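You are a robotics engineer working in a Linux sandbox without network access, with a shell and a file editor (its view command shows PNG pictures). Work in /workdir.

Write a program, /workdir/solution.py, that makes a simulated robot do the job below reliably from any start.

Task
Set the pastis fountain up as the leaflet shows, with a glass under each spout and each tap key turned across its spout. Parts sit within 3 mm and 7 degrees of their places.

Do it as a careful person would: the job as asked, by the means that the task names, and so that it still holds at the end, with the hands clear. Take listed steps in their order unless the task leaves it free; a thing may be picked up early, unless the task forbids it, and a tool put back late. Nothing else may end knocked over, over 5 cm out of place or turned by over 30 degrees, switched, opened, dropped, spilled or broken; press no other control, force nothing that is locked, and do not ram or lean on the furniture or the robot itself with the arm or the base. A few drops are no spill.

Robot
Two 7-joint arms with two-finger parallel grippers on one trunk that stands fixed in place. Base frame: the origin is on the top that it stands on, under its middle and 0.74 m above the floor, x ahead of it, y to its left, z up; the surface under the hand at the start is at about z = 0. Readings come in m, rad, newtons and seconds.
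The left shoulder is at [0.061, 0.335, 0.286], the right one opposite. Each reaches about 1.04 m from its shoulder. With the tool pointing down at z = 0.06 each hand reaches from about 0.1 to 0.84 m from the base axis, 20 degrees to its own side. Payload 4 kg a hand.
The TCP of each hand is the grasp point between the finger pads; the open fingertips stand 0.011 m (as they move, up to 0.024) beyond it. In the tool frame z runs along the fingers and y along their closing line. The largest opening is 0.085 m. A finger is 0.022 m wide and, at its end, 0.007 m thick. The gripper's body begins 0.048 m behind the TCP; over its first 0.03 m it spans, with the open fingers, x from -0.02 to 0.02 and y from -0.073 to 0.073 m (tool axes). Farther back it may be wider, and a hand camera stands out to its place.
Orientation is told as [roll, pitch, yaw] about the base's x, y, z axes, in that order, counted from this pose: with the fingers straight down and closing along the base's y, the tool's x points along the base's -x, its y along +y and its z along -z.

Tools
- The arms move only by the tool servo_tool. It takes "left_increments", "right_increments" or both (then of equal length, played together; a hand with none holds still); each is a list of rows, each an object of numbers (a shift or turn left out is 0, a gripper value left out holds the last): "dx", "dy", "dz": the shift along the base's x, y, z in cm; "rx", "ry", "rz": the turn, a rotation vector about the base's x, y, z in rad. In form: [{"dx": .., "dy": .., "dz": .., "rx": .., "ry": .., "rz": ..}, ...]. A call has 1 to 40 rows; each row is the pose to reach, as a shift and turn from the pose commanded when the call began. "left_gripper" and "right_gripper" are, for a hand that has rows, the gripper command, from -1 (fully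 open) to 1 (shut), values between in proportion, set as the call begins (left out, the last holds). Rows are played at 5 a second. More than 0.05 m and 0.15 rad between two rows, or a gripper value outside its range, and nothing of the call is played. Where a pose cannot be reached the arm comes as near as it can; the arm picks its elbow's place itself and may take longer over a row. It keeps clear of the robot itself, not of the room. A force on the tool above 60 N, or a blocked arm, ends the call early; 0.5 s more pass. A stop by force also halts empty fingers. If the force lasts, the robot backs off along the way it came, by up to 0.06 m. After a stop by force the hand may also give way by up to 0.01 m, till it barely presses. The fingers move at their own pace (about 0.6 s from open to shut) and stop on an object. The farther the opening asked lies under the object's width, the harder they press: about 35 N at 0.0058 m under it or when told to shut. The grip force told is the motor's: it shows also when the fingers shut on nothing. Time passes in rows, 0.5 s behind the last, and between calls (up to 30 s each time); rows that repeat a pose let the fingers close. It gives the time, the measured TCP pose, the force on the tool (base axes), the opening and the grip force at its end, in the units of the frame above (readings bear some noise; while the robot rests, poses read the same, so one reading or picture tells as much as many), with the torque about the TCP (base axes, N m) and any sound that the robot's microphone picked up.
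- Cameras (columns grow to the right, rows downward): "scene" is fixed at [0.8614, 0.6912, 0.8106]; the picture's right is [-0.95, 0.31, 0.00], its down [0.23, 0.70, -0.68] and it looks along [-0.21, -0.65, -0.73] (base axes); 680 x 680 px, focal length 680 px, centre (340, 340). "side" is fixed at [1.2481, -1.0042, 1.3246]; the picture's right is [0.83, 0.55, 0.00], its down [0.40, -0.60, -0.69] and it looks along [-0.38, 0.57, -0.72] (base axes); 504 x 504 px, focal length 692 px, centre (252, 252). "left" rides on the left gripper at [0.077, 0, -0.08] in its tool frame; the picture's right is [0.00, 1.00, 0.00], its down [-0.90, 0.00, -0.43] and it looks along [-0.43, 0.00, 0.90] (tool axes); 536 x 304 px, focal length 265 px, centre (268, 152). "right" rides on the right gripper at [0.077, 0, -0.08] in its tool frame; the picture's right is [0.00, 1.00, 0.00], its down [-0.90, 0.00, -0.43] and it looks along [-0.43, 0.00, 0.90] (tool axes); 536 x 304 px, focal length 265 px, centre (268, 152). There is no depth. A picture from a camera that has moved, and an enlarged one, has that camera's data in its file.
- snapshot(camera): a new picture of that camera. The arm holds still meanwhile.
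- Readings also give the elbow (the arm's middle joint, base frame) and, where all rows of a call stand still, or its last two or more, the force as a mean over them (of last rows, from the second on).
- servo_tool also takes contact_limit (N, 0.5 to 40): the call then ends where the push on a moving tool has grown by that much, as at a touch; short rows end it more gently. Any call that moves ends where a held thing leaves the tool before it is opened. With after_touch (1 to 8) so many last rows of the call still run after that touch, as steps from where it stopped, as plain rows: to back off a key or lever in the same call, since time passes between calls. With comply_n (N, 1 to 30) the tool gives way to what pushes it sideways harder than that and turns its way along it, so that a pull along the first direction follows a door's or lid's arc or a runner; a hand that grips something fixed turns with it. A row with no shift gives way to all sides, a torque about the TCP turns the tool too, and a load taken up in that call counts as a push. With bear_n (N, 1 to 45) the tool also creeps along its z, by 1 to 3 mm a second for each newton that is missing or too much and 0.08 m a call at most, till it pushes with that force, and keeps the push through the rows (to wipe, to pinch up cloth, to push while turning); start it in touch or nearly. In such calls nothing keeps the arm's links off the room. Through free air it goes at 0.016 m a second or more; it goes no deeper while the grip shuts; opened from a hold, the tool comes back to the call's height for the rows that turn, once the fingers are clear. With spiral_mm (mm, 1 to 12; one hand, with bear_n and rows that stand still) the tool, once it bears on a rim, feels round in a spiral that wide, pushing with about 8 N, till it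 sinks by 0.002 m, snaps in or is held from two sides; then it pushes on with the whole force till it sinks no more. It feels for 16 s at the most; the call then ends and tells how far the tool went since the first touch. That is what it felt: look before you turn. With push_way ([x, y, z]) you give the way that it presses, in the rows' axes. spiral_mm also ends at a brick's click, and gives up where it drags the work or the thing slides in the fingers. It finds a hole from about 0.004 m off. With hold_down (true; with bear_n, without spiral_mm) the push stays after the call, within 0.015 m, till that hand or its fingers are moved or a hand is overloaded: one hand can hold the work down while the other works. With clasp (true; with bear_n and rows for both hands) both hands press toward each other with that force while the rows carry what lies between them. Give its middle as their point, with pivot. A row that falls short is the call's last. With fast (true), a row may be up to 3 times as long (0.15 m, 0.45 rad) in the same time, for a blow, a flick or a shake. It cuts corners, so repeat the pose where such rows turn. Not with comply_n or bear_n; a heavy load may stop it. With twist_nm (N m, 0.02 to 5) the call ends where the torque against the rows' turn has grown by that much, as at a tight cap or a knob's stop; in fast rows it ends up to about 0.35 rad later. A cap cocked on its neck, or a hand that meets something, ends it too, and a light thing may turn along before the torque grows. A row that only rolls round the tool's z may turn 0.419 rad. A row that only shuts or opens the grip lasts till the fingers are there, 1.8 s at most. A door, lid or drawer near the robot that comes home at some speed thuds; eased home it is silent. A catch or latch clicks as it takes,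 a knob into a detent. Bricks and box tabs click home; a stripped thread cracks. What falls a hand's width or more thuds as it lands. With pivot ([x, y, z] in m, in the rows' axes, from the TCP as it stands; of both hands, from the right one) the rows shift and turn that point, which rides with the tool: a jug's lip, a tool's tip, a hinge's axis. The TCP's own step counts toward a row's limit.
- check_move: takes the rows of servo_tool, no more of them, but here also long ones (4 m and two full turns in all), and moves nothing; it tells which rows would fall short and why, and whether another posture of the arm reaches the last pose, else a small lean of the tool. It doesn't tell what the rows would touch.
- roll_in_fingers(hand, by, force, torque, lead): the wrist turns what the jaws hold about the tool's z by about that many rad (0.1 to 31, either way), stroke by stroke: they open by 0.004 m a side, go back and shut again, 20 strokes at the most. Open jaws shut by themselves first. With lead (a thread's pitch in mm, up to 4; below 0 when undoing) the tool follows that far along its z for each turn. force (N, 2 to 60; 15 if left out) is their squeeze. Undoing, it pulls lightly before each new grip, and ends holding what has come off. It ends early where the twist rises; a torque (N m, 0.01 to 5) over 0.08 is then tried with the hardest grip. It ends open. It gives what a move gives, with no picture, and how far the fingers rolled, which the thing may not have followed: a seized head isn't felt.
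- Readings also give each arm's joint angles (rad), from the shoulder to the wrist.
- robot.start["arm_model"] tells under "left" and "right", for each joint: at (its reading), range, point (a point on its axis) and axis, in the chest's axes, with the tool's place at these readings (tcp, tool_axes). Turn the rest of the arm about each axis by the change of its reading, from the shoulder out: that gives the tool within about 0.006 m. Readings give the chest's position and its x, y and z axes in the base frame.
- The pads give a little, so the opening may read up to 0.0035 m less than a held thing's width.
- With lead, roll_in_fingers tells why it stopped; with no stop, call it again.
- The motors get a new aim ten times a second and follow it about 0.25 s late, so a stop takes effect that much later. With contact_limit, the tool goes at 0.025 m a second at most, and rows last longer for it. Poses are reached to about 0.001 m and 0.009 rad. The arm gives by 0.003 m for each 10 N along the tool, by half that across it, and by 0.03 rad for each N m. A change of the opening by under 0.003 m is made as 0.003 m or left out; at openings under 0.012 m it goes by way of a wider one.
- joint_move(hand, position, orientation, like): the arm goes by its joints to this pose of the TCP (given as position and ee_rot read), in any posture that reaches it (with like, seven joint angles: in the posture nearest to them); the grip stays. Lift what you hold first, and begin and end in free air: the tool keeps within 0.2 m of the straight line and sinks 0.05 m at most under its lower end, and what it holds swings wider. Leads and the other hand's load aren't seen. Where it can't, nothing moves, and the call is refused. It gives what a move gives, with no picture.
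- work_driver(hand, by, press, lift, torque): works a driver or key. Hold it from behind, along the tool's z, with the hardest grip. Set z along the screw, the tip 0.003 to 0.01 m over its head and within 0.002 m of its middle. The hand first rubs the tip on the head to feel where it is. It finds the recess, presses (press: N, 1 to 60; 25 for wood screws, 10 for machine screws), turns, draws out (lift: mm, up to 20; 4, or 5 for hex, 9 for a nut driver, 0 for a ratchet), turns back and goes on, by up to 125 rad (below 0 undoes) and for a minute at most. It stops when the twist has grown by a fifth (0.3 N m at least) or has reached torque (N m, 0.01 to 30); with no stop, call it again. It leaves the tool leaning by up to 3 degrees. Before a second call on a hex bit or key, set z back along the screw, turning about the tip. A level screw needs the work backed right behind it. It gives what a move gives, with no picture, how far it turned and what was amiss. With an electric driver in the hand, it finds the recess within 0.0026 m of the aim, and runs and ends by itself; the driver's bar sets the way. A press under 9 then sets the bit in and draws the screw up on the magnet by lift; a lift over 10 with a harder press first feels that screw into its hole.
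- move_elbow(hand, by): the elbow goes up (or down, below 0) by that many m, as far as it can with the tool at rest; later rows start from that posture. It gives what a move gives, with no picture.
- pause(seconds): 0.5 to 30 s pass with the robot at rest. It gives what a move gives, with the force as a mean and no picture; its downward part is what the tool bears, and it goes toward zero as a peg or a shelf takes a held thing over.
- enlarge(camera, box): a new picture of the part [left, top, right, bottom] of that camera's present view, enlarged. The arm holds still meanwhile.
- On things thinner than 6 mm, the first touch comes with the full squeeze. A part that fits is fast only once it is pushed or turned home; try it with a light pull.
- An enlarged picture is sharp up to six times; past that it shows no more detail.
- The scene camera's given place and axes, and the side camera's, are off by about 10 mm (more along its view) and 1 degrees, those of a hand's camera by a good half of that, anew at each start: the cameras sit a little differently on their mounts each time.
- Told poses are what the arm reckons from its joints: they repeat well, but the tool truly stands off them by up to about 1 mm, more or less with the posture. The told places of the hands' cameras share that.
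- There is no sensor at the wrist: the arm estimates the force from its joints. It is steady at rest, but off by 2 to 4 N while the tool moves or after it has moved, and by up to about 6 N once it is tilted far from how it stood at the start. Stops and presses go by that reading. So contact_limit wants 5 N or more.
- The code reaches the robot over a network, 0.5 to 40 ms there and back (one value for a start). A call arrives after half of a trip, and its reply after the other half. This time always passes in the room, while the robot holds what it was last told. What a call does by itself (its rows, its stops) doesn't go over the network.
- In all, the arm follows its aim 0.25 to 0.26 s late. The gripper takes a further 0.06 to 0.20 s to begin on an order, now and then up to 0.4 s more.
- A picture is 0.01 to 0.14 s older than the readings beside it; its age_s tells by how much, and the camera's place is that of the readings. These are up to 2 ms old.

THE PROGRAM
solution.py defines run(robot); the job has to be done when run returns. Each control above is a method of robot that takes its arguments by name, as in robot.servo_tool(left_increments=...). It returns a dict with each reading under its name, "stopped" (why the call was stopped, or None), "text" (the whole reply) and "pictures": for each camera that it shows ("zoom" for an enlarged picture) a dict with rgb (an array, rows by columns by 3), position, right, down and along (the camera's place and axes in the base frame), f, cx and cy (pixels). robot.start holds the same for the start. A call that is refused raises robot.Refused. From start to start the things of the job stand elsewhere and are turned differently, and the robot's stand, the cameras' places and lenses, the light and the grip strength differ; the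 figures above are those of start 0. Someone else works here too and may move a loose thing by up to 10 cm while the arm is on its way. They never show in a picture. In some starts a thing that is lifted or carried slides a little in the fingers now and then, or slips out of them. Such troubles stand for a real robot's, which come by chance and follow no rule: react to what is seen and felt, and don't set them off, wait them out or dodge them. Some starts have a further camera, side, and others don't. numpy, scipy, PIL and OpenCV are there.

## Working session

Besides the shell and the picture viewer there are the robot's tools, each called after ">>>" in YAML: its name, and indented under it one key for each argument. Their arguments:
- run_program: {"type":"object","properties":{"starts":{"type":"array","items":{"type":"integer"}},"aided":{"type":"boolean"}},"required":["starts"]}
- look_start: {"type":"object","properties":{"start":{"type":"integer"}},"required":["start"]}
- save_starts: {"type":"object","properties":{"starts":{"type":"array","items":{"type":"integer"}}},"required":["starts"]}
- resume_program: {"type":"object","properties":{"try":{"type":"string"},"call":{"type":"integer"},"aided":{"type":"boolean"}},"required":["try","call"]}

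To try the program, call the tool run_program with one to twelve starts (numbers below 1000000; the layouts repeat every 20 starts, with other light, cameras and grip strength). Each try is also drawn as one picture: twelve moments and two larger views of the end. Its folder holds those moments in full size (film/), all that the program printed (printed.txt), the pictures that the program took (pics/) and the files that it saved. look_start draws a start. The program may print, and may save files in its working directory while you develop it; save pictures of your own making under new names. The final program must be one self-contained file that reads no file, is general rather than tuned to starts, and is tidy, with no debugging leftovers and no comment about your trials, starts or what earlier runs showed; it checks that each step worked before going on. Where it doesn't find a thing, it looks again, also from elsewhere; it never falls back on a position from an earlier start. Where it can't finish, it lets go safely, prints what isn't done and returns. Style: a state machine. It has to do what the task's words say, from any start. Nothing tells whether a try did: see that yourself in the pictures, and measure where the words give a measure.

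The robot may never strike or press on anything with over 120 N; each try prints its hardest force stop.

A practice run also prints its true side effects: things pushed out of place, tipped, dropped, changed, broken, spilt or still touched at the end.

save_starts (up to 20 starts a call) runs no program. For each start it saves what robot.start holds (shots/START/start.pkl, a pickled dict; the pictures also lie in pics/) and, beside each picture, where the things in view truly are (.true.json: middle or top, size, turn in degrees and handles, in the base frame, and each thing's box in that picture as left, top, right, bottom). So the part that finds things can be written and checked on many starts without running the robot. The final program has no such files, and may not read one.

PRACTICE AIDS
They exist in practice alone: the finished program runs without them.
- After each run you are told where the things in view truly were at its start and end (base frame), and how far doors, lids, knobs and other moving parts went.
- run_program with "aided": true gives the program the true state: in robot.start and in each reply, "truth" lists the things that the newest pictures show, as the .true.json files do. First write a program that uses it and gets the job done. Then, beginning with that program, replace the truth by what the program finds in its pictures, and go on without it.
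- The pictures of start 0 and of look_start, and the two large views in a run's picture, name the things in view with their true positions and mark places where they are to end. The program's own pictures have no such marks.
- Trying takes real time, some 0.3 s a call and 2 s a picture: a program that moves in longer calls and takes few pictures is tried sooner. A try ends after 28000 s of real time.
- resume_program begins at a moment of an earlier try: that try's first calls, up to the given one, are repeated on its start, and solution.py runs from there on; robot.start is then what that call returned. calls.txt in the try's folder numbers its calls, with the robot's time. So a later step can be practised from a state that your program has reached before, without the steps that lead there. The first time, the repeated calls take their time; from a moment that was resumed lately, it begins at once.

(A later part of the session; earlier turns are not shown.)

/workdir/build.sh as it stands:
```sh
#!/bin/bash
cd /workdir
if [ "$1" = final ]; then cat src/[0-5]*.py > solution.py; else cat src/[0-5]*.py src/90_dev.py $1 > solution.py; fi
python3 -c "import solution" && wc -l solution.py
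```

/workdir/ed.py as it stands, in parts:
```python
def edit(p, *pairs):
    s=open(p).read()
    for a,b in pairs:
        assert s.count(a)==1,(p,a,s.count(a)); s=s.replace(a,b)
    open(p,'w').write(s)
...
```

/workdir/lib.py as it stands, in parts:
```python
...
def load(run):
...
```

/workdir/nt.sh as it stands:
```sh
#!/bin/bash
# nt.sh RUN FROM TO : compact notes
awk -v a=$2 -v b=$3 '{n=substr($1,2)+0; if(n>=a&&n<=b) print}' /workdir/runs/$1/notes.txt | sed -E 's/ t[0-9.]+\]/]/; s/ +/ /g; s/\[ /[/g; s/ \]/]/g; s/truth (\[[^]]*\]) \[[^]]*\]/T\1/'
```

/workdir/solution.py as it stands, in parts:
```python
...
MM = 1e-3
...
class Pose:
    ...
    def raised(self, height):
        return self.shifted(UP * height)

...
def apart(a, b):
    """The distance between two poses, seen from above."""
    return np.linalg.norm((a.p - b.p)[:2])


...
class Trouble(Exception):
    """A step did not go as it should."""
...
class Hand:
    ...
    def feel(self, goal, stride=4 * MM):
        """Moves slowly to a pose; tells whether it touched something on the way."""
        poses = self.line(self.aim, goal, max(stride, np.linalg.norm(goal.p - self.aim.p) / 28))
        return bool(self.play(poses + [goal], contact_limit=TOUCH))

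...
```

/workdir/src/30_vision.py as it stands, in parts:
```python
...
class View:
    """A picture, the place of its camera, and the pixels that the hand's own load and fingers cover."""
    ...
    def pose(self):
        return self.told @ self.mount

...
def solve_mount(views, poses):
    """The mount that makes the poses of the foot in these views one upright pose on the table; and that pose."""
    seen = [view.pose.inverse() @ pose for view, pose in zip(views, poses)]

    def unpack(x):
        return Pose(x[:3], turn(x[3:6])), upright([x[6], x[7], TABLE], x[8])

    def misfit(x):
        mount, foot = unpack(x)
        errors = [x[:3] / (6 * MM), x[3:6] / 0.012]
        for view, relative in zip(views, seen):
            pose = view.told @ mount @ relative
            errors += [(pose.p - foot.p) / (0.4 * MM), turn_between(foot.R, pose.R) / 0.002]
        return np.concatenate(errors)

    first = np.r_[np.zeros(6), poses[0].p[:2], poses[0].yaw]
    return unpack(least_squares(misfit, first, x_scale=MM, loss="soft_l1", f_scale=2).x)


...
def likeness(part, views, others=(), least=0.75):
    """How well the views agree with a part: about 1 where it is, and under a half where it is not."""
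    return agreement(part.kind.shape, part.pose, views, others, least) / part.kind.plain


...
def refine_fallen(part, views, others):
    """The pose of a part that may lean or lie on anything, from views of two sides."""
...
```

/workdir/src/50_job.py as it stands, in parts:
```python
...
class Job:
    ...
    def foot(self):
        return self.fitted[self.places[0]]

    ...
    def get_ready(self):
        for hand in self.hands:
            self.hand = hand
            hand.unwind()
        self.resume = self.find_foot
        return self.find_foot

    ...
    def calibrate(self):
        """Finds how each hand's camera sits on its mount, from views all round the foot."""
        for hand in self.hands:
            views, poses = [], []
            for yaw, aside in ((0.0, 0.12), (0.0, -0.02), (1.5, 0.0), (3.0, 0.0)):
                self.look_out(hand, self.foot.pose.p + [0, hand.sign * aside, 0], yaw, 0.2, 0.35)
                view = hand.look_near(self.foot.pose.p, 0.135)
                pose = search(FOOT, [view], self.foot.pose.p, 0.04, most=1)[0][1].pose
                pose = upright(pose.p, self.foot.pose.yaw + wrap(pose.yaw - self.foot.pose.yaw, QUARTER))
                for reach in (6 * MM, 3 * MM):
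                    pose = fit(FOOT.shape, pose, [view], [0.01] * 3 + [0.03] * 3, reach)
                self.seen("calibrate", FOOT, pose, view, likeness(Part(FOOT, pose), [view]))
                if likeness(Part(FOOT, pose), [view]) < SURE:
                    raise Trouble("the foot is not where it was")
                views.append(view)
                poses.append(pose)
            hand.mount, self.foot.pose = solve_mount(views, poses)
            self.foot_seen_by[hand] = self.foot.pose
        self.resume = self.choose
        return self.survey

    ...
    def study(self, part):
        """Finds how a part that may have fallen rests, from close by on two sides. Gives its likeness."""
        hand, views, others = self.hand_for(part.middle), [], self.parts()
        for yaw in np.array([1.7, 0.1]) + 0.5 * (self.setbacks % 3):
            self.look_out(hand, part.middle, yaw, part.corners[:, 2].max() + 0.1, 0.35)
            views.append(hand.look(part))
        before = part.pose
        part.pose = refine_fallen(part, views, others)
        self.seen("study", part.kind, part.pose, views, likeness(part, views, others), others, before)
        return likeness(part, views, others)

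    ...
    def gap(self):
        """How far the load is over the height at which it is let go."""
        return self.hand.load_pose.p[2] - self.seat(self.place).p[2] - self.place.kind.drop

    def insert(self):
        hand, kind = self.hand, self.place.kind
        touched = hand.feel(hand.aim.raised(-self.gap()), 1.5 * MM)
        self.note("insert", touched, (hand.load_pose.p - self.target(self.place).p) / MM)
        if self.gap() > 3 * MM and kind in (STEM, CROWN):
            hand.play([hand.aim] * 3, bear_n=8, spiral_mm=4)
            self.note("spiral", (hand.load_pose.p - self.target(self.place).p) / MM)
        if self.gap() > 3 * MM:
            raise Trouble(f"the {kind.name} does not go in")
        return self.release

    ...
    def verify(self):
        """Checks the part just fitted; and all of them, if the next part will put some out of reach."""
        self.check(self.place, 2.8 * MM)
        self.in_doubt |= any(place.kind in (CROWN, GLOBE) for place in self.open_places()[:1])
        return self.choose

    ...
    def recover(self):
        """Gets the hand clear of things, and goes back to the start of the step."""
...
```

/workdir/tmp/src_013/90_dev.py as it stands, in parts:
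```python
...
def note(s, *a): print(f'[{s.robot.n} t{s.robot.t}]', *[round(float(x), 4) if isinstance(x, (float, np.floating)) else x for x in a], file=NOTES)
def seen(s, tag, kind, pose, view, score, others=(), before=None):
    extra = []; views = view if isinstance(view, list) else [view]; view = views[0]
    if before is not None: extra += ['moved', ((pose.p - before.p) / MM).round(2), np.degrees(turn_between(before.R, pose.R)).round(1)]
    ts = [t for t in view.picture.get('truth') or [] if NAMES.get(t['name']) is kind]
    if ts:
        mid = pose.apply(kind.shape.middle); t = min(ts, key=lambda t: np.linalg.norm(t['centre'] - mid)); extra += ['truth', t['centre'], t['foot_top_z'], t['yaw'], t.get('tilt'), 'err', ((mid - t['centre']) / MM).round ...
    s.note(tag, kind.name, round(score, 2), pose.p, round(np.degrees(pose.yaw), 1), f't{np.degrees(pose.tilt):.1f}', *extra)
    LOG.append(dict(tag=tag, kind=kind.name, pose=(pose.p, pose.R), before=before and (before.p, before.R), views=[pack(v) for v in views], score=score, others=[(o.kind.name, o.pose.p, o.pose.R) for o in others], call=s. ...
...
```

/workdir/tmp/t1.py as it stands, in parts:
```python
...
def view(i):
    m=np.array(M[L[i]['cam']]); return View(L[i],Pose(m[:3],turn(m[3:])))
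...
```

```bash
cd /workdir; echo S35; ./nt.sh 016_start35 296 470 | grep -v "check glass\|check crown\|sight" | cut -c1-170; echo S36;  ./nt.sh 016_start36 222 240 | cut -c1-170; ./nt.sh 016_start36 355 396 | cut -c1-170; python3 - <<'E'
import pickle, numpy as np
for run,a,b in (('016_start35',432,441),('016_start36',374,397)):
  for n,name,r in pickle.load(open(f'runs/{run}/trace.pkl','rb')):
    if a<=n<=b and 'left_position' in r:
        k=[o for o in (r.get('truth') or []) if o['name']=='tap key' and np.linalg.norm(np.subtract(o['centre'],r['left_position']))<0.1]
        print(n,r['t'],np.round(r['left_position'],3),np.round(r['left_ee_rot'],2),r['left_width'],r['left_grasp_force'],[(o['centre'],o['yaw'],o.get('tilt')) for o in k])
E
```

```text
S35
[298] recover at [0.6508 0.3832 0.1036] 0.0259 0.0
[308] study tap key 1.15 [0.6519 0.3818 0.014] 80.4 t0.0 moved [0.39 0.05 0.06] [0.5 -0.6 -0.3] T[0.653, 0.382, 0.033] 81.0 0 err [-1.1 -0.2 -0.6]
[310] examine tap key 1.21 [0.6518 0.3819 0.014] 80.8 t0.0 T[0.653, 0.382, 0.033] 81.0 0 err [-1.2 -0.1 -0.6]
[312] examine tap key 1.16 [0.6518 0.3813 0.014] 80.7 t0.0 T[0.653, 0.382, 0.033] 81.0 0 err [-1.2 -0.7 -0.6]
[316] load tap key 0.66 [0.6504 0.382 0.0142] 81.1 t0.2 moved [-1.58 0.7 -0.01] [0.3 0. 0.1] T[0.652, 0.382, 0.033] 81.0 1 err [-1.6 -0.1 -0.4]
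[321] load tap key 0.97 [0.6243 0.0807 0.1438] 129.1 t1.0 moved [0.78 -0.43 -3.06] [-0.8 -0.7 0.] T[0.625, 0.081, 0.163] 129.0 1 err [-1. -0.1 -0.8]
[323] load tap key 1.0 [0.6237 0.0809 0.1339] 129.2 t0.2 moved [-0.03 0.06 -0.] [0.2 0.1 0.] T[0.625, 0.081, 0.152] 129.0 0 err [-1.2 -0.1 0.3]
[324] insert False [0.1811 0.0841 2.7529]
[327] check tap key 1.22 [0.6238 0.0817 0.1159] 128.9 t0.9 moved [0.37 0.61 -0.] [0.6 0.7 -0.5] T[0.625, 0.081, 0.135] 129.0 0 err [-1. 0.5 -0.6]
[330] examine tap key 1.16 [0.6143 -0.3172 0.014] 90.0 t0.0 T[0.615, -0.317, 0.033] 90.0 0 err [-0.7 -0.2 -0.5]
[332] examine tap key 1.13 [0.6143 -0.3172 0.014] 90.1 t0.0 T[0.615, -0.317, 0.033] 90.0 0 err [-0.7 -0.2 -0.5]
[336] load tap key 0.51 [0.6151 -0.3169 0.0138] 90.0 t0.3 moved [0.58 0.18 -0.01] [-0.2 -0.3 0.] T[0.615, -0.317, 0.033] 90.0 0 err [0.1 0.2 -0.8]
[339] recover at [0.6142 -0.3193 0.1455] 0.0259 0.0
[348] study tap key 1.21 [0.6143 -0.3171 0.014] 90.1 t0.0 moved [-0.02 0.59 0.12] [0.4 0.6 0.3] T[0.615, -0.317, 0.033] 90.0 0 err [-0.7 -0.1 -0.5]
[350] examine tap key 1.18 [0.6144 -0.317 0.014] 90.1 t0.0 T[0.615, -0.317, 0.033] 90.0 0 err [-0.6 0. -0.5]
[352] examine tap key 1.15 [0.6143 -0.3169 0.014] 90.2 t0.0 T[0.615, -0.317, 0.033] 90.0 0 err [-0.7 0.1 -0.5]
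[356] load tap key 0.49 [0.6147 -0.3169 0.0142] 90.3 t0.3 moved [0.72 0.2 -0.01] [-0.1 -0.1 0.] T[0.615, -0.317, 0.033] 90.0 0 err [-0.3 0.2 -0.3]
[361] load tap key 1.07 [0.6153 -0.0032 0.1468] 39.1 t0.5 moved [-0.23 0.32 -0.01] [-0.2 0.3 0.] T[0.615, -0.003, 0.165] 39.0 1 err [0.3 -0. 0.2]
[364] load tap key 0.83 [0.6155 -0.0031 0.1333] 39.1 t0.3 moved [-0.23 -0.08 -0.01] [-0.2 0.3 0.] T[0.616, -0.003, 0.152] 39.0 1 err [-0.5 -0. -0.2]
[365] insert False [-0.1041 0.2659 2.4992]
[368] check tap key 1.27 [0.6156 -0.0032 0.116] 39.1 t0.3 moved [-0.47 0.2 0.02] [-0.2 0.3 -0.2] T[0.616, -0.003, 0.135] 39.0 0 err [-0.3 -0.2 -0.6]
[370] examine tap key 1.17 [0.5542 -0.3173 0.014] 90.0 t0.0 T[0.555, -0.317, 0.033] 90.0 0 err [-0.8 -0.3 -0.5]
[372] examine tap key 1.13 [0.5542 -0.317 0.014] 90.0 t0.0 T[0.555, -0.317, 0.033] 90.0 0 err [-0.8 0. -0.5]
[376] load tap key 0.56 [0.5542 -0.317 0.0137] 90.0 t0.1 moved [0.6 0.2 -0.01] [-0.2 -0.2 -0.] T[0.554, -0.317, 0.033] 90.0 0 err [0.2 -0. -0.9]
[379] recover at [0.5547 -0.3189 0.1035] 0.0259 0.1
[389] study tap key 1.19 [0.5544 -0.3169 0.014] 89.9 t0.0 moved [0.29 0.02 0.47] [-0.2 0.4 -0.4] T[0.555, -0.317, 0.033] 90.0 0 err [-0.6 0.1 -0.5]
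[391] examine tap key 1.19 [0.5544 -0.3166 0.014] 90.0 t0.0 T[0.555, -0.317, 0.033] 90.0 0 err [-0.6 0.4 -0.5]
[393] examine tap key 1.11 [0.5545 -0.3168 0.014] 90.0 t0.0 T[0.555, -0.317, 0.033] 90.0 0 err [-0.5 0.2 -0.5]
[397] load tap key 0.54 [0.5548 -0.3165 0.0138] 89.9 t0.3 moved [0.46 -0.06 -0.01] [-0.2 -0.1 -0.] T[0.555, -0.317, 0.033] 90.0 0 err [-0.3 0.6 -0.7]
[402] load tap key 1.01 [0.5316 0.0046 0.147] 129.4 t0.2 moved [-0.18 -0.25 -0.01] [-0.1 -0.1 0.] T[0.532, 0.005, 0.166] 129.0 0 err [-0.5 -0.4 -0.5]
[404] load tap key 0.89 [0.5318 0.0044 0.1338] 129.4 t0.3 moved [0.1 -0.01 -0.01] [-0.1 -0.1 0.] T[0.532, 0.005, 0.152] 129.0 0 err [-0.3 -0.5 0.2]
[405] insert False [0.1197 -0.7042 2.2972]
[408] check tap key 1.22 [0.5315 0.0038 0.1159] -50.7 t0.9 moved [0.26 -1.06 0.03] [-0.5 0.8 -0.1] T[0.532, 0.005, 0.135] 129.0 0 err [-0.3 -1.1 -0.6]
[411] examine tap key 1.19 [0.6789 0.4426 0.014] 92.0 t0.0 T[0.68, 0.443, 0.033] 92.0 0 err [-1.1 -0.4 -0.6]
[413] examine tap key 1.19 [0.679 0.4423 0.014] 92.0 t0.0 T[0.68, 0.443, 0.033] 92.0 0 err [-1. -0.7 -0.5]
[417] load tap key 0.76 [0.678 0.4427 0.0142] 92.8 t0.5 moved [-1.7 -0. -0.01] [0.1 -0.3 0.6] T[0.679, 0.443, 0.033] 92.0 1 err [-1.1 -0.4 -0.4]
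[420] recover at [0.6788 0.4445 0.1015] 0.0259 0.1
[429] study tap key 1.22 [0.6751 0.4462 0.014] 136.7 t0.0 moved [-0.39 -0.44 0.88] [-1. 0.6 0.7] T[0.676, 0.446, 0.033] 137.0 0 err [-0.9 0.2 -0.5]
[432] examine tap key 1.23 [0.6752 0.4463 0.014] 136.9 t0.0 T[0.676, 0.446, 0.033] 137.0 0 err [-0.8 0.3 -0.5]
[434] examine tap key 1.18 [0.6754 0.4462 0.014] 136.9 t0.0 T[0.676, 0.446, 0.033] 137.0 0 err [-0.6 0.2 -0.5]
[438] load tap key 0.77 [0.6751 0.446 0.0136] 136.7 t0.3 moved [-0.27 0.02 -0.01] [0.4 0.1 -0.] T[0.676, 0.446, 0.033] 137.0 0 err [-0.8 -0.1 -0.9]
[440] recover at [0.6737 0.4474 0.1817] 0.002 0.0
[449] study tap key 0.9 [0.747 0.4123 0.0023] -87.6 t68.2 moved [-0.65 3.72 -1.74] [-0.2 5.8 5.9] T[0.731, 0.414, 0.01] -96.0 69 err [-1. 0.5 -0.8]
[453] study tap key 0.36 [0.6933 0.4205 0.023] -166.8 t81.9 moved [5.43 3.37 2.12] [-3.2 -4.8 10.5] T[0.731, 0.414, 0.01] -96.0 69 err [-48. 21.5 15.6]
[457] study tap key 0.42 [0.7182 0.4147 -0.0129] 82.8 t2.7 moved [4.58 1.87 -12.95] [1.5 -0.8 -6.8] T[0.731, 0.414, 0.01] -96.0 69 err [-13.7 0.6 -4.5]
[461] study tap key 0.36 [0.6747 0.4143 0.0264] -180.0 t82.9 moved [3.57 -3.66 7.8] [-4.3 0.4 4.7] T[0.731, 0.414, 0.01] -96.0 69 err [-56.2 18.6 18.7]
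[464] examine tap key 0.76 [0.7451 0.4119 0.0023] -88.0 t68.2 T[0.731, 0.414, 0.01] -96.0 69 err [-2.9 0.2 -0.8]
[466] examine tap key 0.82 [0.7467 0.412 0.0023] -87.8 t68.2 T[0.731, 0.414, 0.01] -96.0 69 err [-1.2 0.3 -0.8]
[468] examine tap key 0.83 [0.7465 0.4122 0.0023] -87.8 t68.2 T[0.731, 0.414, 0.01] -96.0 69 err [-1.5 0.5 -0.8]
S36
[223] recover at [0.5533 -0.1996 0.1309] 0.0601 0.1
[232] study crown 1.11 [0.5539 -0.1995 0.012] -1.2 t0.0 moved [-0.29 0.44 0.45] [-0. 0.1 -0.] T[0.554, -0.199, 0.035] 89.0 0 err [-0.1 -0.5 -0.]
[234] examine crown 0.14 [0.5456 -0.2077 0.012] -2.5 t0.0 T[0.586, -0.265, 0.035] 89.0 0 err [-40.4 57.3 -0.]
[234] recover at [0.5545 -0.1996 0.1034] 0.0601 0.0
[356] recover at [0.5496 -0.3363 0.1819] 0.0259 0.0
[365] study tap key 1.11 [0.5496 -0.3342 0.016] 89.0 t0.0 moved [0.07 0.07 0.35] [0. -0.3 0.2] T[0.55, -0.334, 0.033] 88.0 0 err [-0.4 -0.2 1.4]
[367] examine tap key 1.15 [0.5494 -0.3334 0.016] 88.7 t0.0 T[0.55, -0.334, 0.033] 88.0 0 err [-0.6 0.6 1.4]
[369] examine tap key 1.07 [0.5493 -0.3331 0.016] 88.7 t0.0 T[0.55, -0.334, 0.033] 88.0 0 err [-0.7 0.9 1.4]
[373] load tap key 0.37 [0.5482 -0.3331 0.0157] 88.8 t0.8 moved [-0.96 0.23 -0.01] [-0.8 0.3 0.1] T[0.549, -0.334, 0.033] 89.0 1 err [-0.7 1.1 1.2]
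[376] sight crown 1.2 [0.5651 0.0396 0.1079] 87.0 t0.0 moved [-0.21 -0.04 0.] [-0. 0. -0.] T[0.565, 0.04, 0.131] 87.0 0 err [0.1 -0.4 -0.1]
[378] load tap key 0.97 [0.5218 -0.0009 0.1471] 131.7 t0.5 moved [0.93 0.19 -0.02] [-0.2 -0.5 -0.] T[0.522, -0.001, 0.164] 132.0 1 err [-0.3 0.1 1.5]
[380] load tap key 0.78 [0.5212 -0.0009 0.1339] 131.7 t0.7 moved [0.26 -0.19 -0.02] [-0.5 -0.5 -0.] T[0.522, -0.001, 0.151] 132.0 2 err [-1. 0.2 1.4]
[381] insert False [0.296 0.7093 2.5035]
[384] check tap key 1.17 [0.5214 -0.0015 0.116] -47.5 t0.5 moved [0.9 -0.9 0.02] [-0.5 -0.1 0.5] T[0.521, -0.001, 0.135] 132.0 0 err [0.3 -0.3 -0.6]
[387] examine tap key 1.16 [0.6846 0.4425 0.014] 93.7 t0.0 T[0.683, 0.442, 0.033] 94.0 0 err [1.6 0.5 -0.5]
[389] examine tap key 1.09 [0.6846 0.442 0.014] 93.8 t0.0 T[0.683, 0.442, 0.033] 94.0 0 err [1.6 0. -0.5]
[393] load tap key 0.68 [0.6862 0.4419 0.0143] 93.4 t0.2 moved [1.66 -0.34 -0.01] [0.2 0.2 -0.3] T[0.685, 0.442, 0.033] 94.0 1 err [1.3 -0.1 -0.2]
[395] recover at [0.6847 0.4444 0.1744] 0.0022 0.0
433 907.4 [0.673 0.447 0.087] [0.   0.   2.39] 0.0265 0.0 [([0.676, 0.446, 0.033], 137.0, 0)]
435 910.1 [0.674 0.448 0.06 ] [0.   0.   2.39] 0.0265 0.0 [([0.676, 0.446, 0.033], 137.0, 0)]
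436 911.4 [0.673 0.448 0.06 ] [0.   0.   2.39] 0.0059 37.2 [([0.676, 0.446, 0.033], 137.0, 0)]
437 912.3 [0.674 0.448 0.06 ] [0.   0.   2.39] 0.0059 37.7 [([0.676, 0.446, 0.033], 137.0, 0)]
439 913.5 [0.674 0.448 0.086] [0.   0.   2.39] 0.0059 37.4 [([0.676, 0.446, 0.058], 137.0, 0)]
440 915.0 [0.674 0.447 0.182] [-0.    0.    2.39] 0.002 0.0 []
441 915.9 [0.674 0.448 0.182] [-0.    0.    2.39] 0.0259 0.1 []
374 742.5 [0.482 0.415 0.316] [-0.01  0.    0.8 ] 0.0259 0.0 []
375 747.8 [0.482 0.415 0.316] [-0.01  0.    0.8 ] 0.0259 0.1 []
377 749.0 [0.482 0.415 0.316] [-0.01  0.    0.8 ] 0.0259 0.0 []
379 751.0 [0.482 0.415 0.316] [-0.01  0.    0.8 ] 0.0259 0.0 []
381 754.6 [0.482 0.415 0.316] [-0.01  0.    0.8 ] 0.0259 0.1 []
382 755.5 [0.482 0.415 0.316] [-0.01  0.    0.8 ] 0.0259 0.1 []
383 756.6 [0.482 0.415 0.316] [-0.01  0.    0.8 ] 0.0259 0.2 []
385 760.4 [0.482 0.415 0.316] [-0.01  0.    0.8 ] 0.0259 0.1 []
386 763.5 [0.685 0.444 0.11 ] [0.   0.   1.62] 0.0259 0.0 [([0.683, 0.442, 0.033], 94.0, 0)]
388 764.8 [0.684 0.445 0.087] [-0.    0.    1.64] 0.0259 0.0 [([0.683, 0.442, 0.033], 94.0, 0)]
390 767.4 [0.685 0.444 0.06 ] [0.   0.   1.64] 0.0259 0.1 [([0.683, 0.442, 0.033], 94.0, 0)]
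391 769.0 [0.684 0.444 0.059] [0.   0.   1.64] 0.0061 39.3 [([0.685, 0.442, 0.033], 94.0, 1)]
392 769.9 [0.684 0.444 0.059] [0.   0.   1.64] 0.0061 39.8 [([0.685, 0.442, 0.033], 94.0, 1)]
394 771.1 [0.685 0.444 0.085] [-0.    0.    1.64] 0.0061 39.5 [([0.685, 0.442, 0.058], 94.0, 1)]
395 772.5 [0.685 0.444 0.174] [-0.    0.    1.64] 0.0022 0.0 []
396 773.4 [0.685 0.444 0.174] [-0.    0.    1.64] 0.0259 0.1 []
397 778.1 [0.645 0.444 0.3  ] [ 0.  0. -0.] 0.0853 0.1 []
```

```bash
cd /workdir && python3 - <<'E'
from ed import *
J='src/50_job.py'
edit(J,
('''        for hand in self.hands:
            yield View(self.robot.start["pictures"][hand.side])
''','''        for hand in self.hands if not self.setbacks else ():
            yield View(self.robot.start["pictures"][hand.side])
'''),
('''            hand.mount, self.foot.pose = solve_mount(views, poses)
            self.foot_seen_by[hand] = self.foot.pose
''','''            mount, foot, misfit = solve_mount(views, poses)
            self.note("mount", misfit)
            if misfit > 3 * MM:
                raise Trouble("the views of the foot do not agree")
            hand.mount, self.foot.pose, self.foot_seen_by[hand] = mount, foot, foot
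'''),
('''        before = part.pose
        part.pose = refine_fallen(part, views, others)
        self.seen("study", part.kind, part.pose, views, likeness(part, views, others), others, before)
''','''        part.pose = refine_fallen(part, views, others)
        self.seen("study", part.kind, part.pose, views, likeness(part, views, others), others)
'''),
('''        touched = hand.feel(hand.aim.raised(-self.gap()), 1.5 * MM)
        self.note("insert", touched, (hand''','''        hand.feel(hand.aim.raised(-self.gap()), 1.5 * MM)
        self.note("insert", (hand'''),
)
edit('src/30_vision.py',
('''    """The mount that makes the poses of the foot in these views one upright pose on the table; and that pose."""
''','''    """The mount that makes the poses of the foot in these views one upright pose on the table;
    that pose; and how far the worst view is still off it."""
'''),
('''    return unpack(least_squares(misfit, first, x_scale=MM, loss="soft_l1", f_scale=2).x)
''','''    mount, foot = unpack(least_squares(misfit, first, x_scale=MM, loss="soft_l1", f_scale=2).x)
    return mount, foot, max(apart(view.told @ mount @ relative, foot) for view, relative in zip(views, seen))
'''))
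open('src/00_head.py','w').write('''"""Sets the pastis fountain up as its leaflet shows: stem, four glasses, crown, four tap keys turned across
their spouts, seal, globe, strainer and lid.

Each part has a simple model of its shape, whose edges are laid on the pictures of the hands' cameras. That
finds the parts on the table, tells how one sits in the fingers and where its place is, and checks it once
it is fitted. The class Job is the state machine; its usual round for one part is

    choose - approach - grasp - move_on - carry - sight - line_up - insert - release - verify.

A step that goes wrong leads to recover. A part that has fallen is looked for again (hunt), and one that
lies on its side is stood up by passing it from hand to hand (hand_over).
"""

''')
open('build.sh','w').write('''#!/bin/bash
cd /workdir
if [ "$1" = final ]; then cat src/[0-5]*.py | grep -vE '^\\s*self\\.(note|seen|surveyed|debug_recover)\\(' > solution.py; else cat src/[0-5]*.py src/90_dev.py $1 > solution.py; fi
python3 -c "import solution" && wc -l solution.py; awk 'length>120 && NR<1460 {print "long", NR}' solution.py | head -5
''')
E
./build.sh final; python3 - <<'E'
import sys; sys.path.insert(0,'/workdir')
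from lib import *
w=[]
for run in sorted(glob.glob('runs/01[1-6]*'))[::2]:
    L=[l for l in load(run[5:]) if l['tag']=='calibrate']
    for i in (0,4):
        V=[l['views'][0] for l in L[i:i+4]]
        w.append(solve_mount(V,[l['pose'] for l in L[i:i+4]])[2]/MM)
print(np.round(w,2))
E
grep -n "note\|seen(\|debug\|surveyed" solution.py; python3 -m pyflakes solution.py 2>/dev/null
```

```text
1462 solution.py
[0.11 0.18 0.17 0.15 0.23 0.06 0.09 0.24 0.14 0.26 0.13 0.13 0.43 0.09 0.28 0.08 0.18 0.31 0.16 0.15 0.22 0.12 0.19 0.19]
```

```bash
cd /workdir && sed -i 's/if misfit > 3 \* MM:/if misfit > 1.5 * MM:/' src/50_job.py && ./build.sh final && cp solution.py tmp/final_v1.py
```

```text
1462 solution.py
```

>>> run_program:
  starts: [40,41,42,43,44,45,46,47,48,49]

```text
start 40: the program ran to its end; ended at 587 s after 382 calls; force stops 0; side effects: none; picture: runs/017_start40/film.png
truly, at the start (base frame, m): fountain foot middle [0.583, 0.046, 0.021], turned 81.0 degrees; fountain stem middle [0.698, -0.144, 0.063], turned 90.0 degrees; pastis glass middle [0.507, 0.435, 0.049], turned 86.0 degrees; pastis glass middle [0.698, -0.322, 0.049], turned 90.0 degrees; pastis glass middle [0.698, -0.232, 0.049], turned 90.0 degrees; pastis glass middle [0.596, 0.429, 0.049], turned 86.0 degrees; tap crown middle [0.555, -0.182, 0.035], turned 90.0 degrees; tap key middle [0.716, 0.425, 0.033], turned 86.0 degrees; tap key middle [0.615, -0.317, 0.033], turned 90.0 degrees; tap key middle [0.555, -0.317, 0.033], turned 90.0 degrees; tap key middle [0.682, 0.367, 0.033], turned 86.0 degrees; red seal middle [0.485, -0.307, 0.025], turned 90.0 degrees; glass globe middle [0.522, 0.299, 0.067], turned 86.0 degrees; ice strainer middle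 [0.631, 0.256, 0.033], turned 86.0 degrees; fountain lid middle [0.712, 0.294, 0.03], turned 86.0 degrees; fountain leaflet middle [0.302, -0.111, 0.133], turned 91.0 degrees
truly, at the end (base frame, m): fountain foot middle [0.583, 0.046, 0.021], turned 81.0 degrees; fountain stem middle [0.583, 0.046, 0.071], turned 81.0 degrees; pastis glass middle [0.647, 0.093, 0.053], turned 89.0 degrees; pastis glass middle [0.519, -0.001, 0.053], turned 90.0 degrees; pastis glass middle [0.631, -0.018, 0.053], turned 91.0 degrees; pastis glass middle [0.535, 0.11, 0.053], turned 112.0 degrees; tap crown middle [0.583, 0.046, 0.131], turned 81.0 degrees; tap key middle [0.547, 0.094, 0.135], turned 35.0 degrees; tap key middle [0.619, -0.002, 0.135], turned 37.0 degrees; tap key middle [0.535, 0.01, 0.135], turned 126.0 degrees; tap key middle [0.631, 0.082, 0.135], turned 127.0 degrees; red seal middle [0.583, 0.047, 0.136], turned 90.0 degrees; glass globe middle [0.583, 0.047, 0.193], turned 86.0 degrees; ice strainer middle [0.583, 0.046, 0.241], turned 86.0 degrees; fountain lid middle [0.583, 0.046, 0.271], turned 86.0 degrees; dark fountain parts board middle [0.604, 0.338, 0.015], turned 86.0 degrees
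approach: the glass is not where it was
The fountain is set up.

start 41: the program ran to its end; ended at 1165 s after 433 calls; force stops 0; side effects: none; picture: runs/017_start41/film.png
truly, at the start (base frame, m): fountain foot middle [0.583, 0.038, 0.021], turned 92.0 degrees; fountain stem middle [0.697, -0.154, 0.063], turned 88.0 degrees; pastis glass middle [0.507, 0.422, 0.049], turned 84.0 degrees; pastis glass middle [0.691, -0.332, 0.049], turned 88.0 degrees; pastis glass middle [0.694, -0.242, 0.049], turned 88.0 degrees; pastis glass middle [0.597, 0.413, 0.049], turned 84.0 degrees; tap crown middle [0.553, -0.187, 0.035], turned 88.0 degrees; tap key middle [0.717, 0.405, 0.033], turned 84.0 degrees; tap key middle [0.608, -0.324, 0.033], turned 88.0 degrees; tap key middle [0.548, -0.322, 0.033], turned 88.0 degrees; tap key middle [0.681, 0.349, 0.033], turned 84.0 degrees; red seal middle [0.479, -0.31, 0.025], turned 88.0 degrees; glass globe middle [0.518, 0.285, 0.067], turned 84.0 degrees; ice strainer middle [0.626, 0.239, 0.033], turned 84.0 degrees; fountain lid middle [0.708, 0.275, 0.03], turned 84.0 degrees; pale fountain parts board middle [0.591, -0.239, 0.015], turned 88.0 degrees
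truly, at the end (base frame, m): fountain foot middle [0.583, 0.038, 0.021], turned 92.0 degrees; fountain stem middle [0.583, 0.039, 0.071], turned 92.0 degrees; pastis glass middle [0.526, 0.094, 0.053], turned 84.0 degrees; pastis glass middle [0.529, -0.02, 0.053], turned 88.0 degrees; pastis glass middle [0.642, -0.016, 0.053], turned 88.0 degrees; pastis glass middle [0.638, 0.096, 0.053], turned 112.0 degrees; tap crown middle [0.584, 0.038, 0.131], turned 91.0 degrees; tap key middle [0.54, 0.08, 0.135], turned 46.0 degrees; tap key middle [0.628, -0.003, 0.135], turned 46.0 degrees; tap key middle [0.543, -0.006, 0.135], turned 137.0 degrees; tap key middle [0.625, 0.082, 0.135], turned 137.0 degrees; red seal middle [0.585, 0.038, 0.136], turned 78.0 degrees; glass globe middle [0.518, 0.285, 0.067], turned 84.0 degrees; ice strainer middle [0.626, 0.239, 0.033], turned 84.0 degrees; fountain lid middle [0.708, 0.275, 0.03], turned 84.0 degrees; dark fountain parts board middle [0.602, 0.322, 0.015], turned 84.0 degrees
approach: the crown is not where it was
carry: the seal has left the fingers
line_up: the seal has left the fingers
hunt: the seal is not found
hunt: the seal is not found
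hunt: the seal is not found
hunt: the seal is not found
Not done: seal, globe, strainer, lid

start 42: the program ran to its end; ended at 540 s after 363 calls; force stops 0; side effects: none; picture: runs/017_start42/film.png
truly, at the start (base frame, m): fountain foot middle [0.575, 0.05, 0.021], turned 90.0 degrees; fountain stem middle [0.693, -0.154, 0.063], turned 89.0 degrees; pastis glass middle [0.449, 0.428, 0.049], turned 87.0 degrees; pastis glass middle [0.691, -0.332, 0.049], turned 89.0 degrees; pastis glass middle [0.692, -0.242, 0.049], turned 89.0 degrees; pastis glass middle [0.539, 0.423, 0.049], turned 87.0 degrees; tap crown middle [0.55, -0.19, 0.035], turned 89.0 degrees; tap key middle [0.659, 0.422, 0.033], turned 87.0 degrees; tap key middle [0.608, -0.326, 0.033], turned 89.0 degrees; tap key middle [0.548, -0.325, 0.033], turned 89.0 degrees; tap key middle [0.626, 0.363, 0.033], turned 87.0 degrees; red seal middle [0.478, -0.314, 0.025], turned 89.0 degrees; glass globe middle [0.467, 0.292, 0.067], turned 87.0 degrees; ice strainer middle [0.577, 0.251, 0.033], turned 87.0 degrees; fountain lid middle [0.657, 0.291, 0.03], turned 87.0 degrees; dark fountain parts board middle [0.549, 0.333, 0.015], turned 87.0 degrees
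truly, at the end (base frame, m): fountain foot middle [0.575, 0.05, 0.021], turned 90.0 degrees; fountain stem middle [0.575, 0.05, 0.071], turned 90.0 degrees; pastis glass middle [0.632, 0.106, 0.053], turned 87.0 degrees; pastis glass middle [0.518, -0.007, 0.053], turned 90.0 degrees; pastis glass middle [0.632, -0.007, 0.053], turned 90.0 degrees; pastis glass middle [0.518, 0.106, 0.053], turned 110.0 degrees; tap crown middle [0.575, 0.05, 0.131], turned 90.0 degrees; tap key middle [0.532, 0.092, 0.135], turned 45.0 degrees; tap key middle [0.617, 0.008, 0.135], turned 45.0 degrees; tap key middle [0.532, 0.007, 0.135], turned 135.0 degrees; tap key middle [0.617, 0.092, 0.135], turned 135.0 degrees; red seal middle [0.575, 0.051, 0.136], turned 89.0 degrees; glass globe middle [0.575, 0.05, 0.193], turned 86.0 degrees; ice strainer middle [0.575, 0.049, 0.241], turned 87.0 degrees; fountain lid middle [0.575, 0.05, 0.271], turned 87.0 degrees; dark fountain parts board middle [0.549, 0.333, 0.015], turned 87.0 degrees
The fountain is set up.

start 43: the program ran to its end; ended at 698 s after 448 calls; force stops 0; side effects: none; picture: runs/017_start43/film.png
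truly, at the start (base frame, m): fountain foot middle [0.577, 0.043, 0.021], turned 86.0 degrees; fountain stem middle [0.69, -0.145, 0.063], turned 90.0 degrees; pastis glass middle [0.444, 0.436, 0.049], turned 90.0 degrees; pastis glass middle [0.69, -0.323, 0.049], turned 90.0 degrees; pastis glass middle [0.69, -0.233, 0.049], turned 90.0 degrees; pastis glass middle [0.534, 0.436, 0.049], turned 90.0 degrees; tap crown middle [0.547, -0.183, 0.035], turned 90.0 degrees; tap key middle [0.654, 0.44, 0.033], turned 90.0 degrees; tap key middle [0.607, -0.318, 0.033], turned 90.0 degrees; tap key middle [0.547, -0.318, 0.033], turned 90.0 degrees; tap key middle [0.624, 0.381, 0.033], turned 90.0 degrees; red seal middle [0.477, -0.308, 0.025], turned 90.0 degrees; glass globe middle [0.469, 0.301, 0.067], turned 90.0 degrees; ice strainer middle [0.58, 0.266, 0.033], turned 90.0 degrees; fountain lid middle [0.659, 0.309, 0.03], turned 90.0 degrees; fountain leaflet middle [0.294, -0.144, 0.133], turned 98.0 degrees
truly, at the end (base frame, m): fountain foot middle [0.577, 0.043, 0.021], turned 86.0 degrees; fountain stem middle [0.577, 0.043, 0.071], turned 86.0 degrees; pastis glass middle [0.637, 0.096, 0.053], turned 90.0 degrees; pastis glass middle [0.516, -0.01, 0.053], turned 90.0 degrees; pastis glass middle [0.629, -0.017, 0.053], turned 90.0 degrees; pastis glass middle [0.525, 0.103, 0.053], turned 112.0 degrees; tap crown middle [0.577, 0.043, 0.131], turned 86.0 degrees; tap key middle [0.537, 0.088, 0.135], turned 40.0 degrees; tap key middle [0.616, -0.003, 0.135], turned 41.0 degrees; tap key middle [0.531, 0.004, 0.135], turned 131.0 degrees; tap key middle [0.622, 0.082, 0.135], turned 131.0 degrees; red seal middle [0.482, -0.306, 0.025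], turned 75.0 degrees; glass globe middle [0.468, 0.301, 0.067], turned 90.0 degrees; ice strainer middle [0.58, 0.266, 0.033], turned 90.0 degrees; fountain lid middle [0.659, 0.309, 0.03], turned 90.0 degrees; dark fountain parts board middle [0.549, 0.346, 0.015], turned 90.0 degrees
grasp: the seal has left the fingers
grasp: the fingers missed the seal
grasp: the fingers missed the seal
grasp: the fingers missed the seal
grasp: the seal has left the fingers
grasp: the fingers missed the seal
grasp: the seal has left the fingers
grasp: the fingers missed the seal
grasp: the fingers missed the seal
grasp: the seal has left the fingers
grasp: the fingers missed the seal
grasp: the fingers missed the seal
grasp: the fingers missed the seal
grasp: the fingers missed the seal
grasp: the fingers missed the seal
grasp: the fingers missed the seal
Not done: seal, globe, strainer, lid

start 44: the program ran to its end; ended at 600 s after 388 calls; force stops 0; side effects: none; picture: runs/017_start44/film.png
truly, at the start (base frame, m): fountain foot middle [0.609, 0.053, 0.021], turned 92.0 degrees; fountain stem middle [0.687, -0.153, 0.063], turned 93.0 degrees; pastis glass middle [0.449, 0.414, 0.049], turned 96.0 degrees; pastis glass middle [0.696, -0.331, 0.049], turned 93.0 degrees; pastis glass middle [0.692, -0.241, 0.049], turned 93.0 degrees; pastis glass middle [0.539, 0.424, 0.049], turned 96.0 degrees; tap crown middle [0.546, -0.198, 0.035], turned 93.0 degrees; tap key middle [0.658, 0.441, 0.033], turned 96.0 degrees; tap key middle [0.613, -0.33, 0.033], turned 93.0 degrees; tap key middle [0.553, -0.333, 0.033], turned 93.0 degrees; tap key middle [0.634, 0.379, 0.033], turned 96.0 degrees; red seal middle [0.483, -0.327, 0.025], turned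 93.0 degrees; glass globe middle [0.489, 0.283, 0.067], turned 96.0 degrees; ice strainer middle [0.604, 0.26, 0.033], turned 96.0 degrees; fountain lid middle [0.677, 0.312, 0.03], turned 96.0 degrees; pale fountain parts board middle [0.589, -0.246, 0.015], turned 93.0 degrees
truly, at the end (base frame, m): fountain foot middle [0.609, 0.053, 0.021], turned 92.0 degrees; fountain stem middle [0.609, 0.054, 0.071], turned 92.0 degrees; pastis glass middle [0.664, 0.112, 0.053], turned 95.0 degrees; pastis glass middle [0.554, -0.005, 0.053], turned 94.0 degrees; pastis glass middle [0.668, -0.001, 0.053], turned 94.0 degrees; pastis glass middle [0.552, 0.108, 0.053], turned 96.0 degrees; tap crown middle [0.609, 0.054, 0.131], turned 92.0 degrees; tap key middle [0.565, 0.094, 0.135], turned 47.0 degrees; tap key middle [0.568, 0.01, 0.135], turned 137.0 degrees; tap key middle [0.653, 0.013, 0.135], turned 47.0 degrees; tap key middle [0.65, 0.097, 0.135], turned 137.0 degrees; red seal middle [0.609, 0.053, 0.136], turned 93.0 degrees; glass globe middle [0.609, 0.053, 0.193], turned 97.0 degrees; ice strainer middle [0.609, 0.053, 0.241], turned 96.0 degrees; fountain lid middle [0.61, 0.053, 0.271], turned 96.0 degrees; dark fountain parts board middle [0.563, 0.336, 0.015], turned 96.0 degrees
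carry: the globe has left the fingers
The fountain is set up.

start 45: the program ran to its end; ended at 616 s after 380 calls; force stops 0; side effects: none; picture: runs/017_start45/film.png
truly, at the start (base frame, m): fountain foot middle [0.572, 0.052, 0.021], turned 97.0 degrees; fountain stem middle [0.69, -0.145, 0.063], turned 89.0 degrees; pastis glass middle [0.479, 0.442, 0.049], turned 91.0 degrees; pastis glass middle [0.687, -0.323, 0.049], turned 89.0 degrees; pastis glass middle [0.689, -0.233, 0.049], turned 89.0 degrees; pastis glass middle [0.569, 0.442, 0.049], turned 91.0 degrees; tap crown middle [0.547, -0.181, 0.035], turned 89.0 degrees; tap key middle [0.689, 0.449, 0.033], turned 91.0 degrees; tap key middle [0.604, -0.317, 0.033], turned 89.0 degrees; tap key middle [0.544, -0.316, 0.033], turned 89.0 degrees; tap key middle [0.659, 0.388, 0.033], turned 91.0 degrees; red seal middle [0.475, -0.305, 0.025], turned 89.0 degrees; glass globe middle [0.505, 0.307, 0.067], turned 91.0 degrees; ice strainer middle [0.618, 0.273, 0.033], turned 91.0 degrees; fountain lid middle [0.695, 0.318, 0.03], turned 91.0 degrees; pale fountain parts board middle [0.586, -0.232, 0.015], turned 89.0 degrees
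truly, at the end (base frame, m): fountain foot middle [0.572, 0.052, 0.021], turned 97.0 degrees; fountain stem middle [0.572, 0.053, 0.071], turned 97.0 degrees; pastis glass middle [0.509, 0.102, 0.053], turned 90.0 degrees; pastis glass middle [0.523, -0.011, 0.053], turned 89.0 degrees; pastis glass middle [0.636, 0.003, 0.053], turned 91.0 degrees; pastis glass middle [0.621, 0.116, 0.053], turned 113.0 degrees; tap crown middle [0.572, 0.052, 0.131], turned 98.0 degrees; tap key middle [0.524, 0.088, 0.135], turned 53.0 degrees; tap key middle [0.62, 0.016, 0.135], turned 54.0 degrees; tap key middle [0.536, 0.004, 0.135], turned 143.0 degrees; tap key middle [0.608, 0.1, 0.135], turned 144.0 degrees; red seal middle [0.572, 0.052, 0.136], turned 89.0 degrees; glass globe middle [0.573, 0.052, 0.193], turned 90.0 degrees; ice strainer middle [0.573, 0.052, 0.241], turned 91.0 degrees; fountain lid middle [0.573, 0.052, 0.271], turned 91.0 degrees; dark fountain parts board middle [0.585, 0.353, 0.015], turned 90.0 degrees
approach: the glass is not where it was
The fountain is set up.

start 46: the program ran to its end; ended at 660 s after 396 calls; force stops 0; side effects: none; picture: runs/017_start46/film.png
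truly, at the start (base frame, m): fountain foot middle [0.554, 0.041, 0.021], turned 91.0 degrees; fountain stem middle [0.691, -0.137, 0.063], turned 91.0 degrees; pastis glass middle [0.472, 0.424, 0.049], turned 86.0 degrees; pastis glass middle [0.694, -0.315, 0.049], turned 91.0 degrees; pastis glass middle [0.692, -0.225, 0.049], turned 91.0 degrees; pastis glass middle [0.562, 0.418, 0.049], turned 86.0 degrees; tap crown middle [0.549, -0.177, 0.035], turned 91.0 degrees; tap key middle [0.682, 0.415, 0.033], turned 86.0 degrees; tap key middle [0.611, -0.311, 0.033], turned 91.0 degrees; tap key middle [0.551, -0.312, 0.033], turned 91.0 degrees; tap key middle [0.648, 0.357, 0.033], turned 86.0 degrees; red seal middle [0.48, -0.303, 0.025], turned 91.0 degrees; glass globe middle [0.488, 0.287, 0.067], turned 86.0 degrees; ice strainer middle [0.598, 0.245, 0.033], turned 86.0 degrees; fountain lid middle [0.678, 0.284, 0.03], turned 86.0 degrees; pale fountain parts board middle [0.589, -0.226, 0.015], turned 91.0 degrees
truly, at the end (base frame, m): fountain foot middle [0.554, 0.041, 0.021], turned 91.0 degrees; fountain stem middle [0.555, 0.041, 0.071], turned 90.0 degrees; pastis glass middle [0.498, 0.097, 0.053], turned 83.0 degrees; pastis glass middle [0.499, -0.016, 0.053], turned 94.0 degrees; pastis glass middle [0.611, -0.015, 0.053], turned 91.0 degrees; pastis glass middle [0.611, 0.098, 0.053], turned 110.0 degrees; tap crown middle [0.554, 0.04, 0.131], turned 91.0 degrees; tap key middle [0.511, 0.083, 0.135], turned 45.0 degrees; tap key middle [0.597, -0.001, 0.135], turned 46.0 degrees; tap key middle [0.512, -0.002, 0.135], turned 135.0 degrees; tap key middle [0.596, 0.083, 0.135], turned 135.0 degrees; red seal middle [0.554,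 0.04, 0.136], turned 90.0 degrees; glass globe middle [0.554, 0.04, 0.193], turned 86.0 degrees; ice strainer middle [0.554, 0.04, 0.241], turned 85.0 degrees; fountain lid middle [0.554, 0.041, 0.271], turned 86.0 degrees; dark fountain parts board middle [0.571, 0.327, 0.015], turned 86.0 degrees
grasp: the glass has left the fingers
approach: the strainer is not where it was
The fountain is set up.

start 47: the program ran to its end; ended at 591 s after 392 calls; force stops 0; side effects: none; picture: runs/017_start47/film.png
truly, at the start (base frame, m): fountain foot middle [0.566, 0.044, 0.021], turned 84.0 degrees; fountain stem middle [0.689, -0.162, 0.063], turned 91.0 degrees; pastis glass middle [0.445, 0.433, 0.049], turned 84.0 degrees; pastis glass middle [0.691, -0.34, 0.049], turned 91.0 degrees; pastis glass middle [0.69, -0.25, 0.049], turned 91.0 degrees; pastis glass middle [0.534, 0.423, 0.049], turned 84.0 degrees; tap crown middle [0.546, -0.201, 0.035], turned 91.0 degrees; tap key middle [0.654, 0.415, 0.033], turned 84.0 degrees; tap key middle [0.608, -0.336, 0.033], turned 91.0 degrees; tap key middle [0.548, -0.336, 0.033], turned 91.0 degrees; tap key middle [0.618, 0.358, 0.033], turned 84.0 degrees; red seal middle [0.478, -0.327, 0.025], turned 91.0 degrees; glass globe middle [0.455, 0.296, 0.067], turned 84.0 degrees; ice strainer middle [0.562, 0.249, 0.033], turned 84.0 degrees; fountain lid middle [0.645, 0.284, 0.03], turned 84.0 degrees; fountain leaflet middle [0.278, -0.144, 0.133], turned 97.0 degrees
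truly, at the end (base frame, m): fountain foot middle [0.566, 0.044, 0.021], turned 84.0 degrees; fountain stem middle [0.566, 0.043, 0.071], turned 84.0 degrees; pastis glass middle [0.629, 0.094, 0.053], turned 83.0 degrees; pastis glass middle [0.504, -0.006, 0.053], turned 91.0 degrees; pastis glass middle [0.616, -0.018, 0.053], turned 91.0 degrees; pastis glass middle [0.516, 0.106, 0.053], turned 106.0 degrees; tap crown middle [0.566, 0.043, 0.131], turned 84.0 degrees; tap key middle [0.528, 0.09, 0.135], turned 39.0 degrees; tap key middle [0.604, -0.003, 0.135], turned 40.0 degrees; tap key middle [0.519, 0.005, 0.135], turned 130.0 degrees; tap key middle [0.613, 0.081, 0.135], turned 128.0 degrees; red seal middle [0.566, 0.044, 0.136], turned 90.0 degrees; glass globe middle [0.566, 0.043, 0.193], turned 84.0 degrees; ice strainer middle [0.567, 0.043, 0.241], turned 83.0 degrees; fountain lid middle [0.567, 0.043, 0.271], turned 93.0 degrees; dark fountain parts board middle [0.539, 0.332, 0.015], turned 84.0 degrees
grasp: the lid has left the fingers
The fountain is set up.

start 48: the program ran to its end; ended at 625 s after 405 calls; force stops 0; side effects: none; picture: runs/017_start48/film.png
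truly, at the start (base frame, m): fountain foot middle [0.606, 0.047, 0.021], turned 80.0 degrees; fountain stem middle [0.697, -0.151, 0.063], turned 89.0 degrees; pastis glass middle [0.486, 0.438, 0.049], turned 91.0 degrees; pastis glass middle [0.694, -0.329, 0.049], turned 89.0 degrees; pastis glass middle [0.695, -0.239, 0.049], turned 89.0 degrees; pastis glass middle [0.576, 0.44, 0.049], turned 91.0 degrees; tap crown middle [0.553, -0.186, 0.035], turned 89.0 degrees; tap key middle [0.696, 0.448, 0.033], turned 91.0 degrees; tap key middle [0.611, -0.322, 0.033], turned 89.0 degrees; tap key middle [0.551, -0.321, 0.033], turned 89.0 degrees; tap key middle [0.667, 0.387, 0.033], turned 91.0 degrees; red seal middle [0.481, -0.31, 0.025], turned 89.0 degrees; glass globe middle [0.514, 0.303, 0.067], turned 91.0 degrees; ice strainer middle [0.627, 0.271, 0.033], turned 91.0 degrees; fountain lid middle [0.704, 0.317, 0.03], turned 91.0 degrees; fountain leaflet middle [0.287, -0.134, 0.133], turned 80.0 degrees
truly, at the end (base frame, m): fountain foot middle [0.606, 0.047, 0.021], turned 80.0 degrees; fountain stem middle [0.606, 0.048, 0.071], turned 80.0 degrees; pastis glass middle [0.671, 0.093, 0.053], turned 91.0 degrees; pastis glass middle [0.541, 0.002, 0.053], turned 89.0 degrees; pastis glass middle [0.651, -0.016, 0.053], turned 89.0 degrees; pastis glass middle [0.56, 0.114, 0.053], turned 114.0 degrees; tap crown middle [0.606, 0.048, 0.131], turned 80.0 degrees; tap key middle [0.571, 0.097, 0.135], turned 35.0 degrees; tap key middle [0.64, -0.002, 0.135], turned 35.0 degrees; tap key middle [0.557, 0.013, 0.135], turned 125.0 degrees; tap key middle [0.655, 0.082, 0.135], turned 124.0 degrees; red seal middle [0.606, 0.047, 0.136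], turned 89.0 degrees; glass globe middle [0.606, 0.048, 0.193], turned 91.0 degrees; ice strainer middle [0.606, 0.048, 0.241], turned 92.0 degrees; fountain lid middle [0.606, 0.047, 0.271], turned 91.0 degrees; dark fountain parts board middle [0.593, 0.35, 0.015], turned 91.0 degrees
line_up: the glass slid in the fingers
line_up: the glass slid in the fingers
grasp: the strainer has left the fingers
The fountain is set up.

start 49: the program ran to its end; ended at 586 s after 378 calls; force stops 0; side effects: none; picture: runs/017_start49/film.png
truly, at the start (base frame, m): fountain foot middle [0.568, 0.049, 0.021], turned 87.0 degrees; fountain stem middle [0.687, -0.133, 0.063], turned 95.0 degrees; pastis glass middle [0.502, 0.431, 0.049], turned 87.0 degrees; pastis glass middle [0.702, -0.311, 0.049], turned 95.0 degrees; pastis glass middle [0.695, -0.221, 0.049], turned 95.0 degrees; pastis glass middle [0.592, 0.427, 0.049], turned 87.0 degrees; tap crown middle [0.548, -0.183, 0.035], turned 95.0 degrees; tap key middle [0.712, 0.426, 0.033], turned 87.0 degrees; tap key middle [0.619, -0.312, 0.033], turned 95.0 degrees; tap key middle [0.559, -0.317, 0.033], turned 95.0 degrees; tap key middle [0.679, 0.367, 0.033], turned 87.0 degrees; red seal middle [0.488, -0.313, 0.025], turned 95.0 degrees; glass globe middle [0.52, 0.295, 0.067], turned 87.0 degrees; ice strainer middle [0.63, 0.255, 0.033], turned 87.0 degrees; fountain lid middle [0.71, 0.295, 0.03], turned 87.0 degrees; fountain leaflet middle [0.295, -0.163, 0.133], turned 96.0 degrees
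truly, at the end (base frame, m): fountain foot middle [0.568, 0.049, 0.021], turned 87.0 degrees; fountain stem middle [0.568, 0.049, 0.071], turned 87.0 degrees; pastis glass middle [0.515, 0.108, 0.053], turned 110.0 degrees; pastis glass middle [0.509, -0.004, 0.053], turned 95.0 degrees; pastis glass middle [0.623, -0.01, 0.053], turned 101.0 degrees; pastis glass middle [0.628, 0.103, 0.053], turned 86.0 degrees; tap crown middle [0.569, 0.049, 0.131], turned 88.0 degrees; tap key middle [0.528, 0.093, 0.135], turned 43.0 degrees; tap key middle [0.609, 0.006, 0.135], turned 43.0 degrees; tap key middle [0.524, 0.008, 0.135], turned 133.0 degrees; tap key middle [0.613, 0.089, 0.135], turned 132.0 degrees; red seal middle [0.568, 0.049, 0.136], turned 95.0 degrees; glass globe middle [0.569, 0.05, 0.193], turned 87.0 degrees; ice strainer middle [0.569, 0.049, 0.241], turned 87.0 degrees; fountain lid middle [0.568, 0.048, 0.271], turned 87.0 degrees; dark fountain parts board middle [0.602, 0.336, 0.015], turned 87.0 degrees
carry: the glass has left the fingers
The fountain is set up.
```

```bash
cd /workdir && ./build.sh
```

```text
1524 solution.py
```

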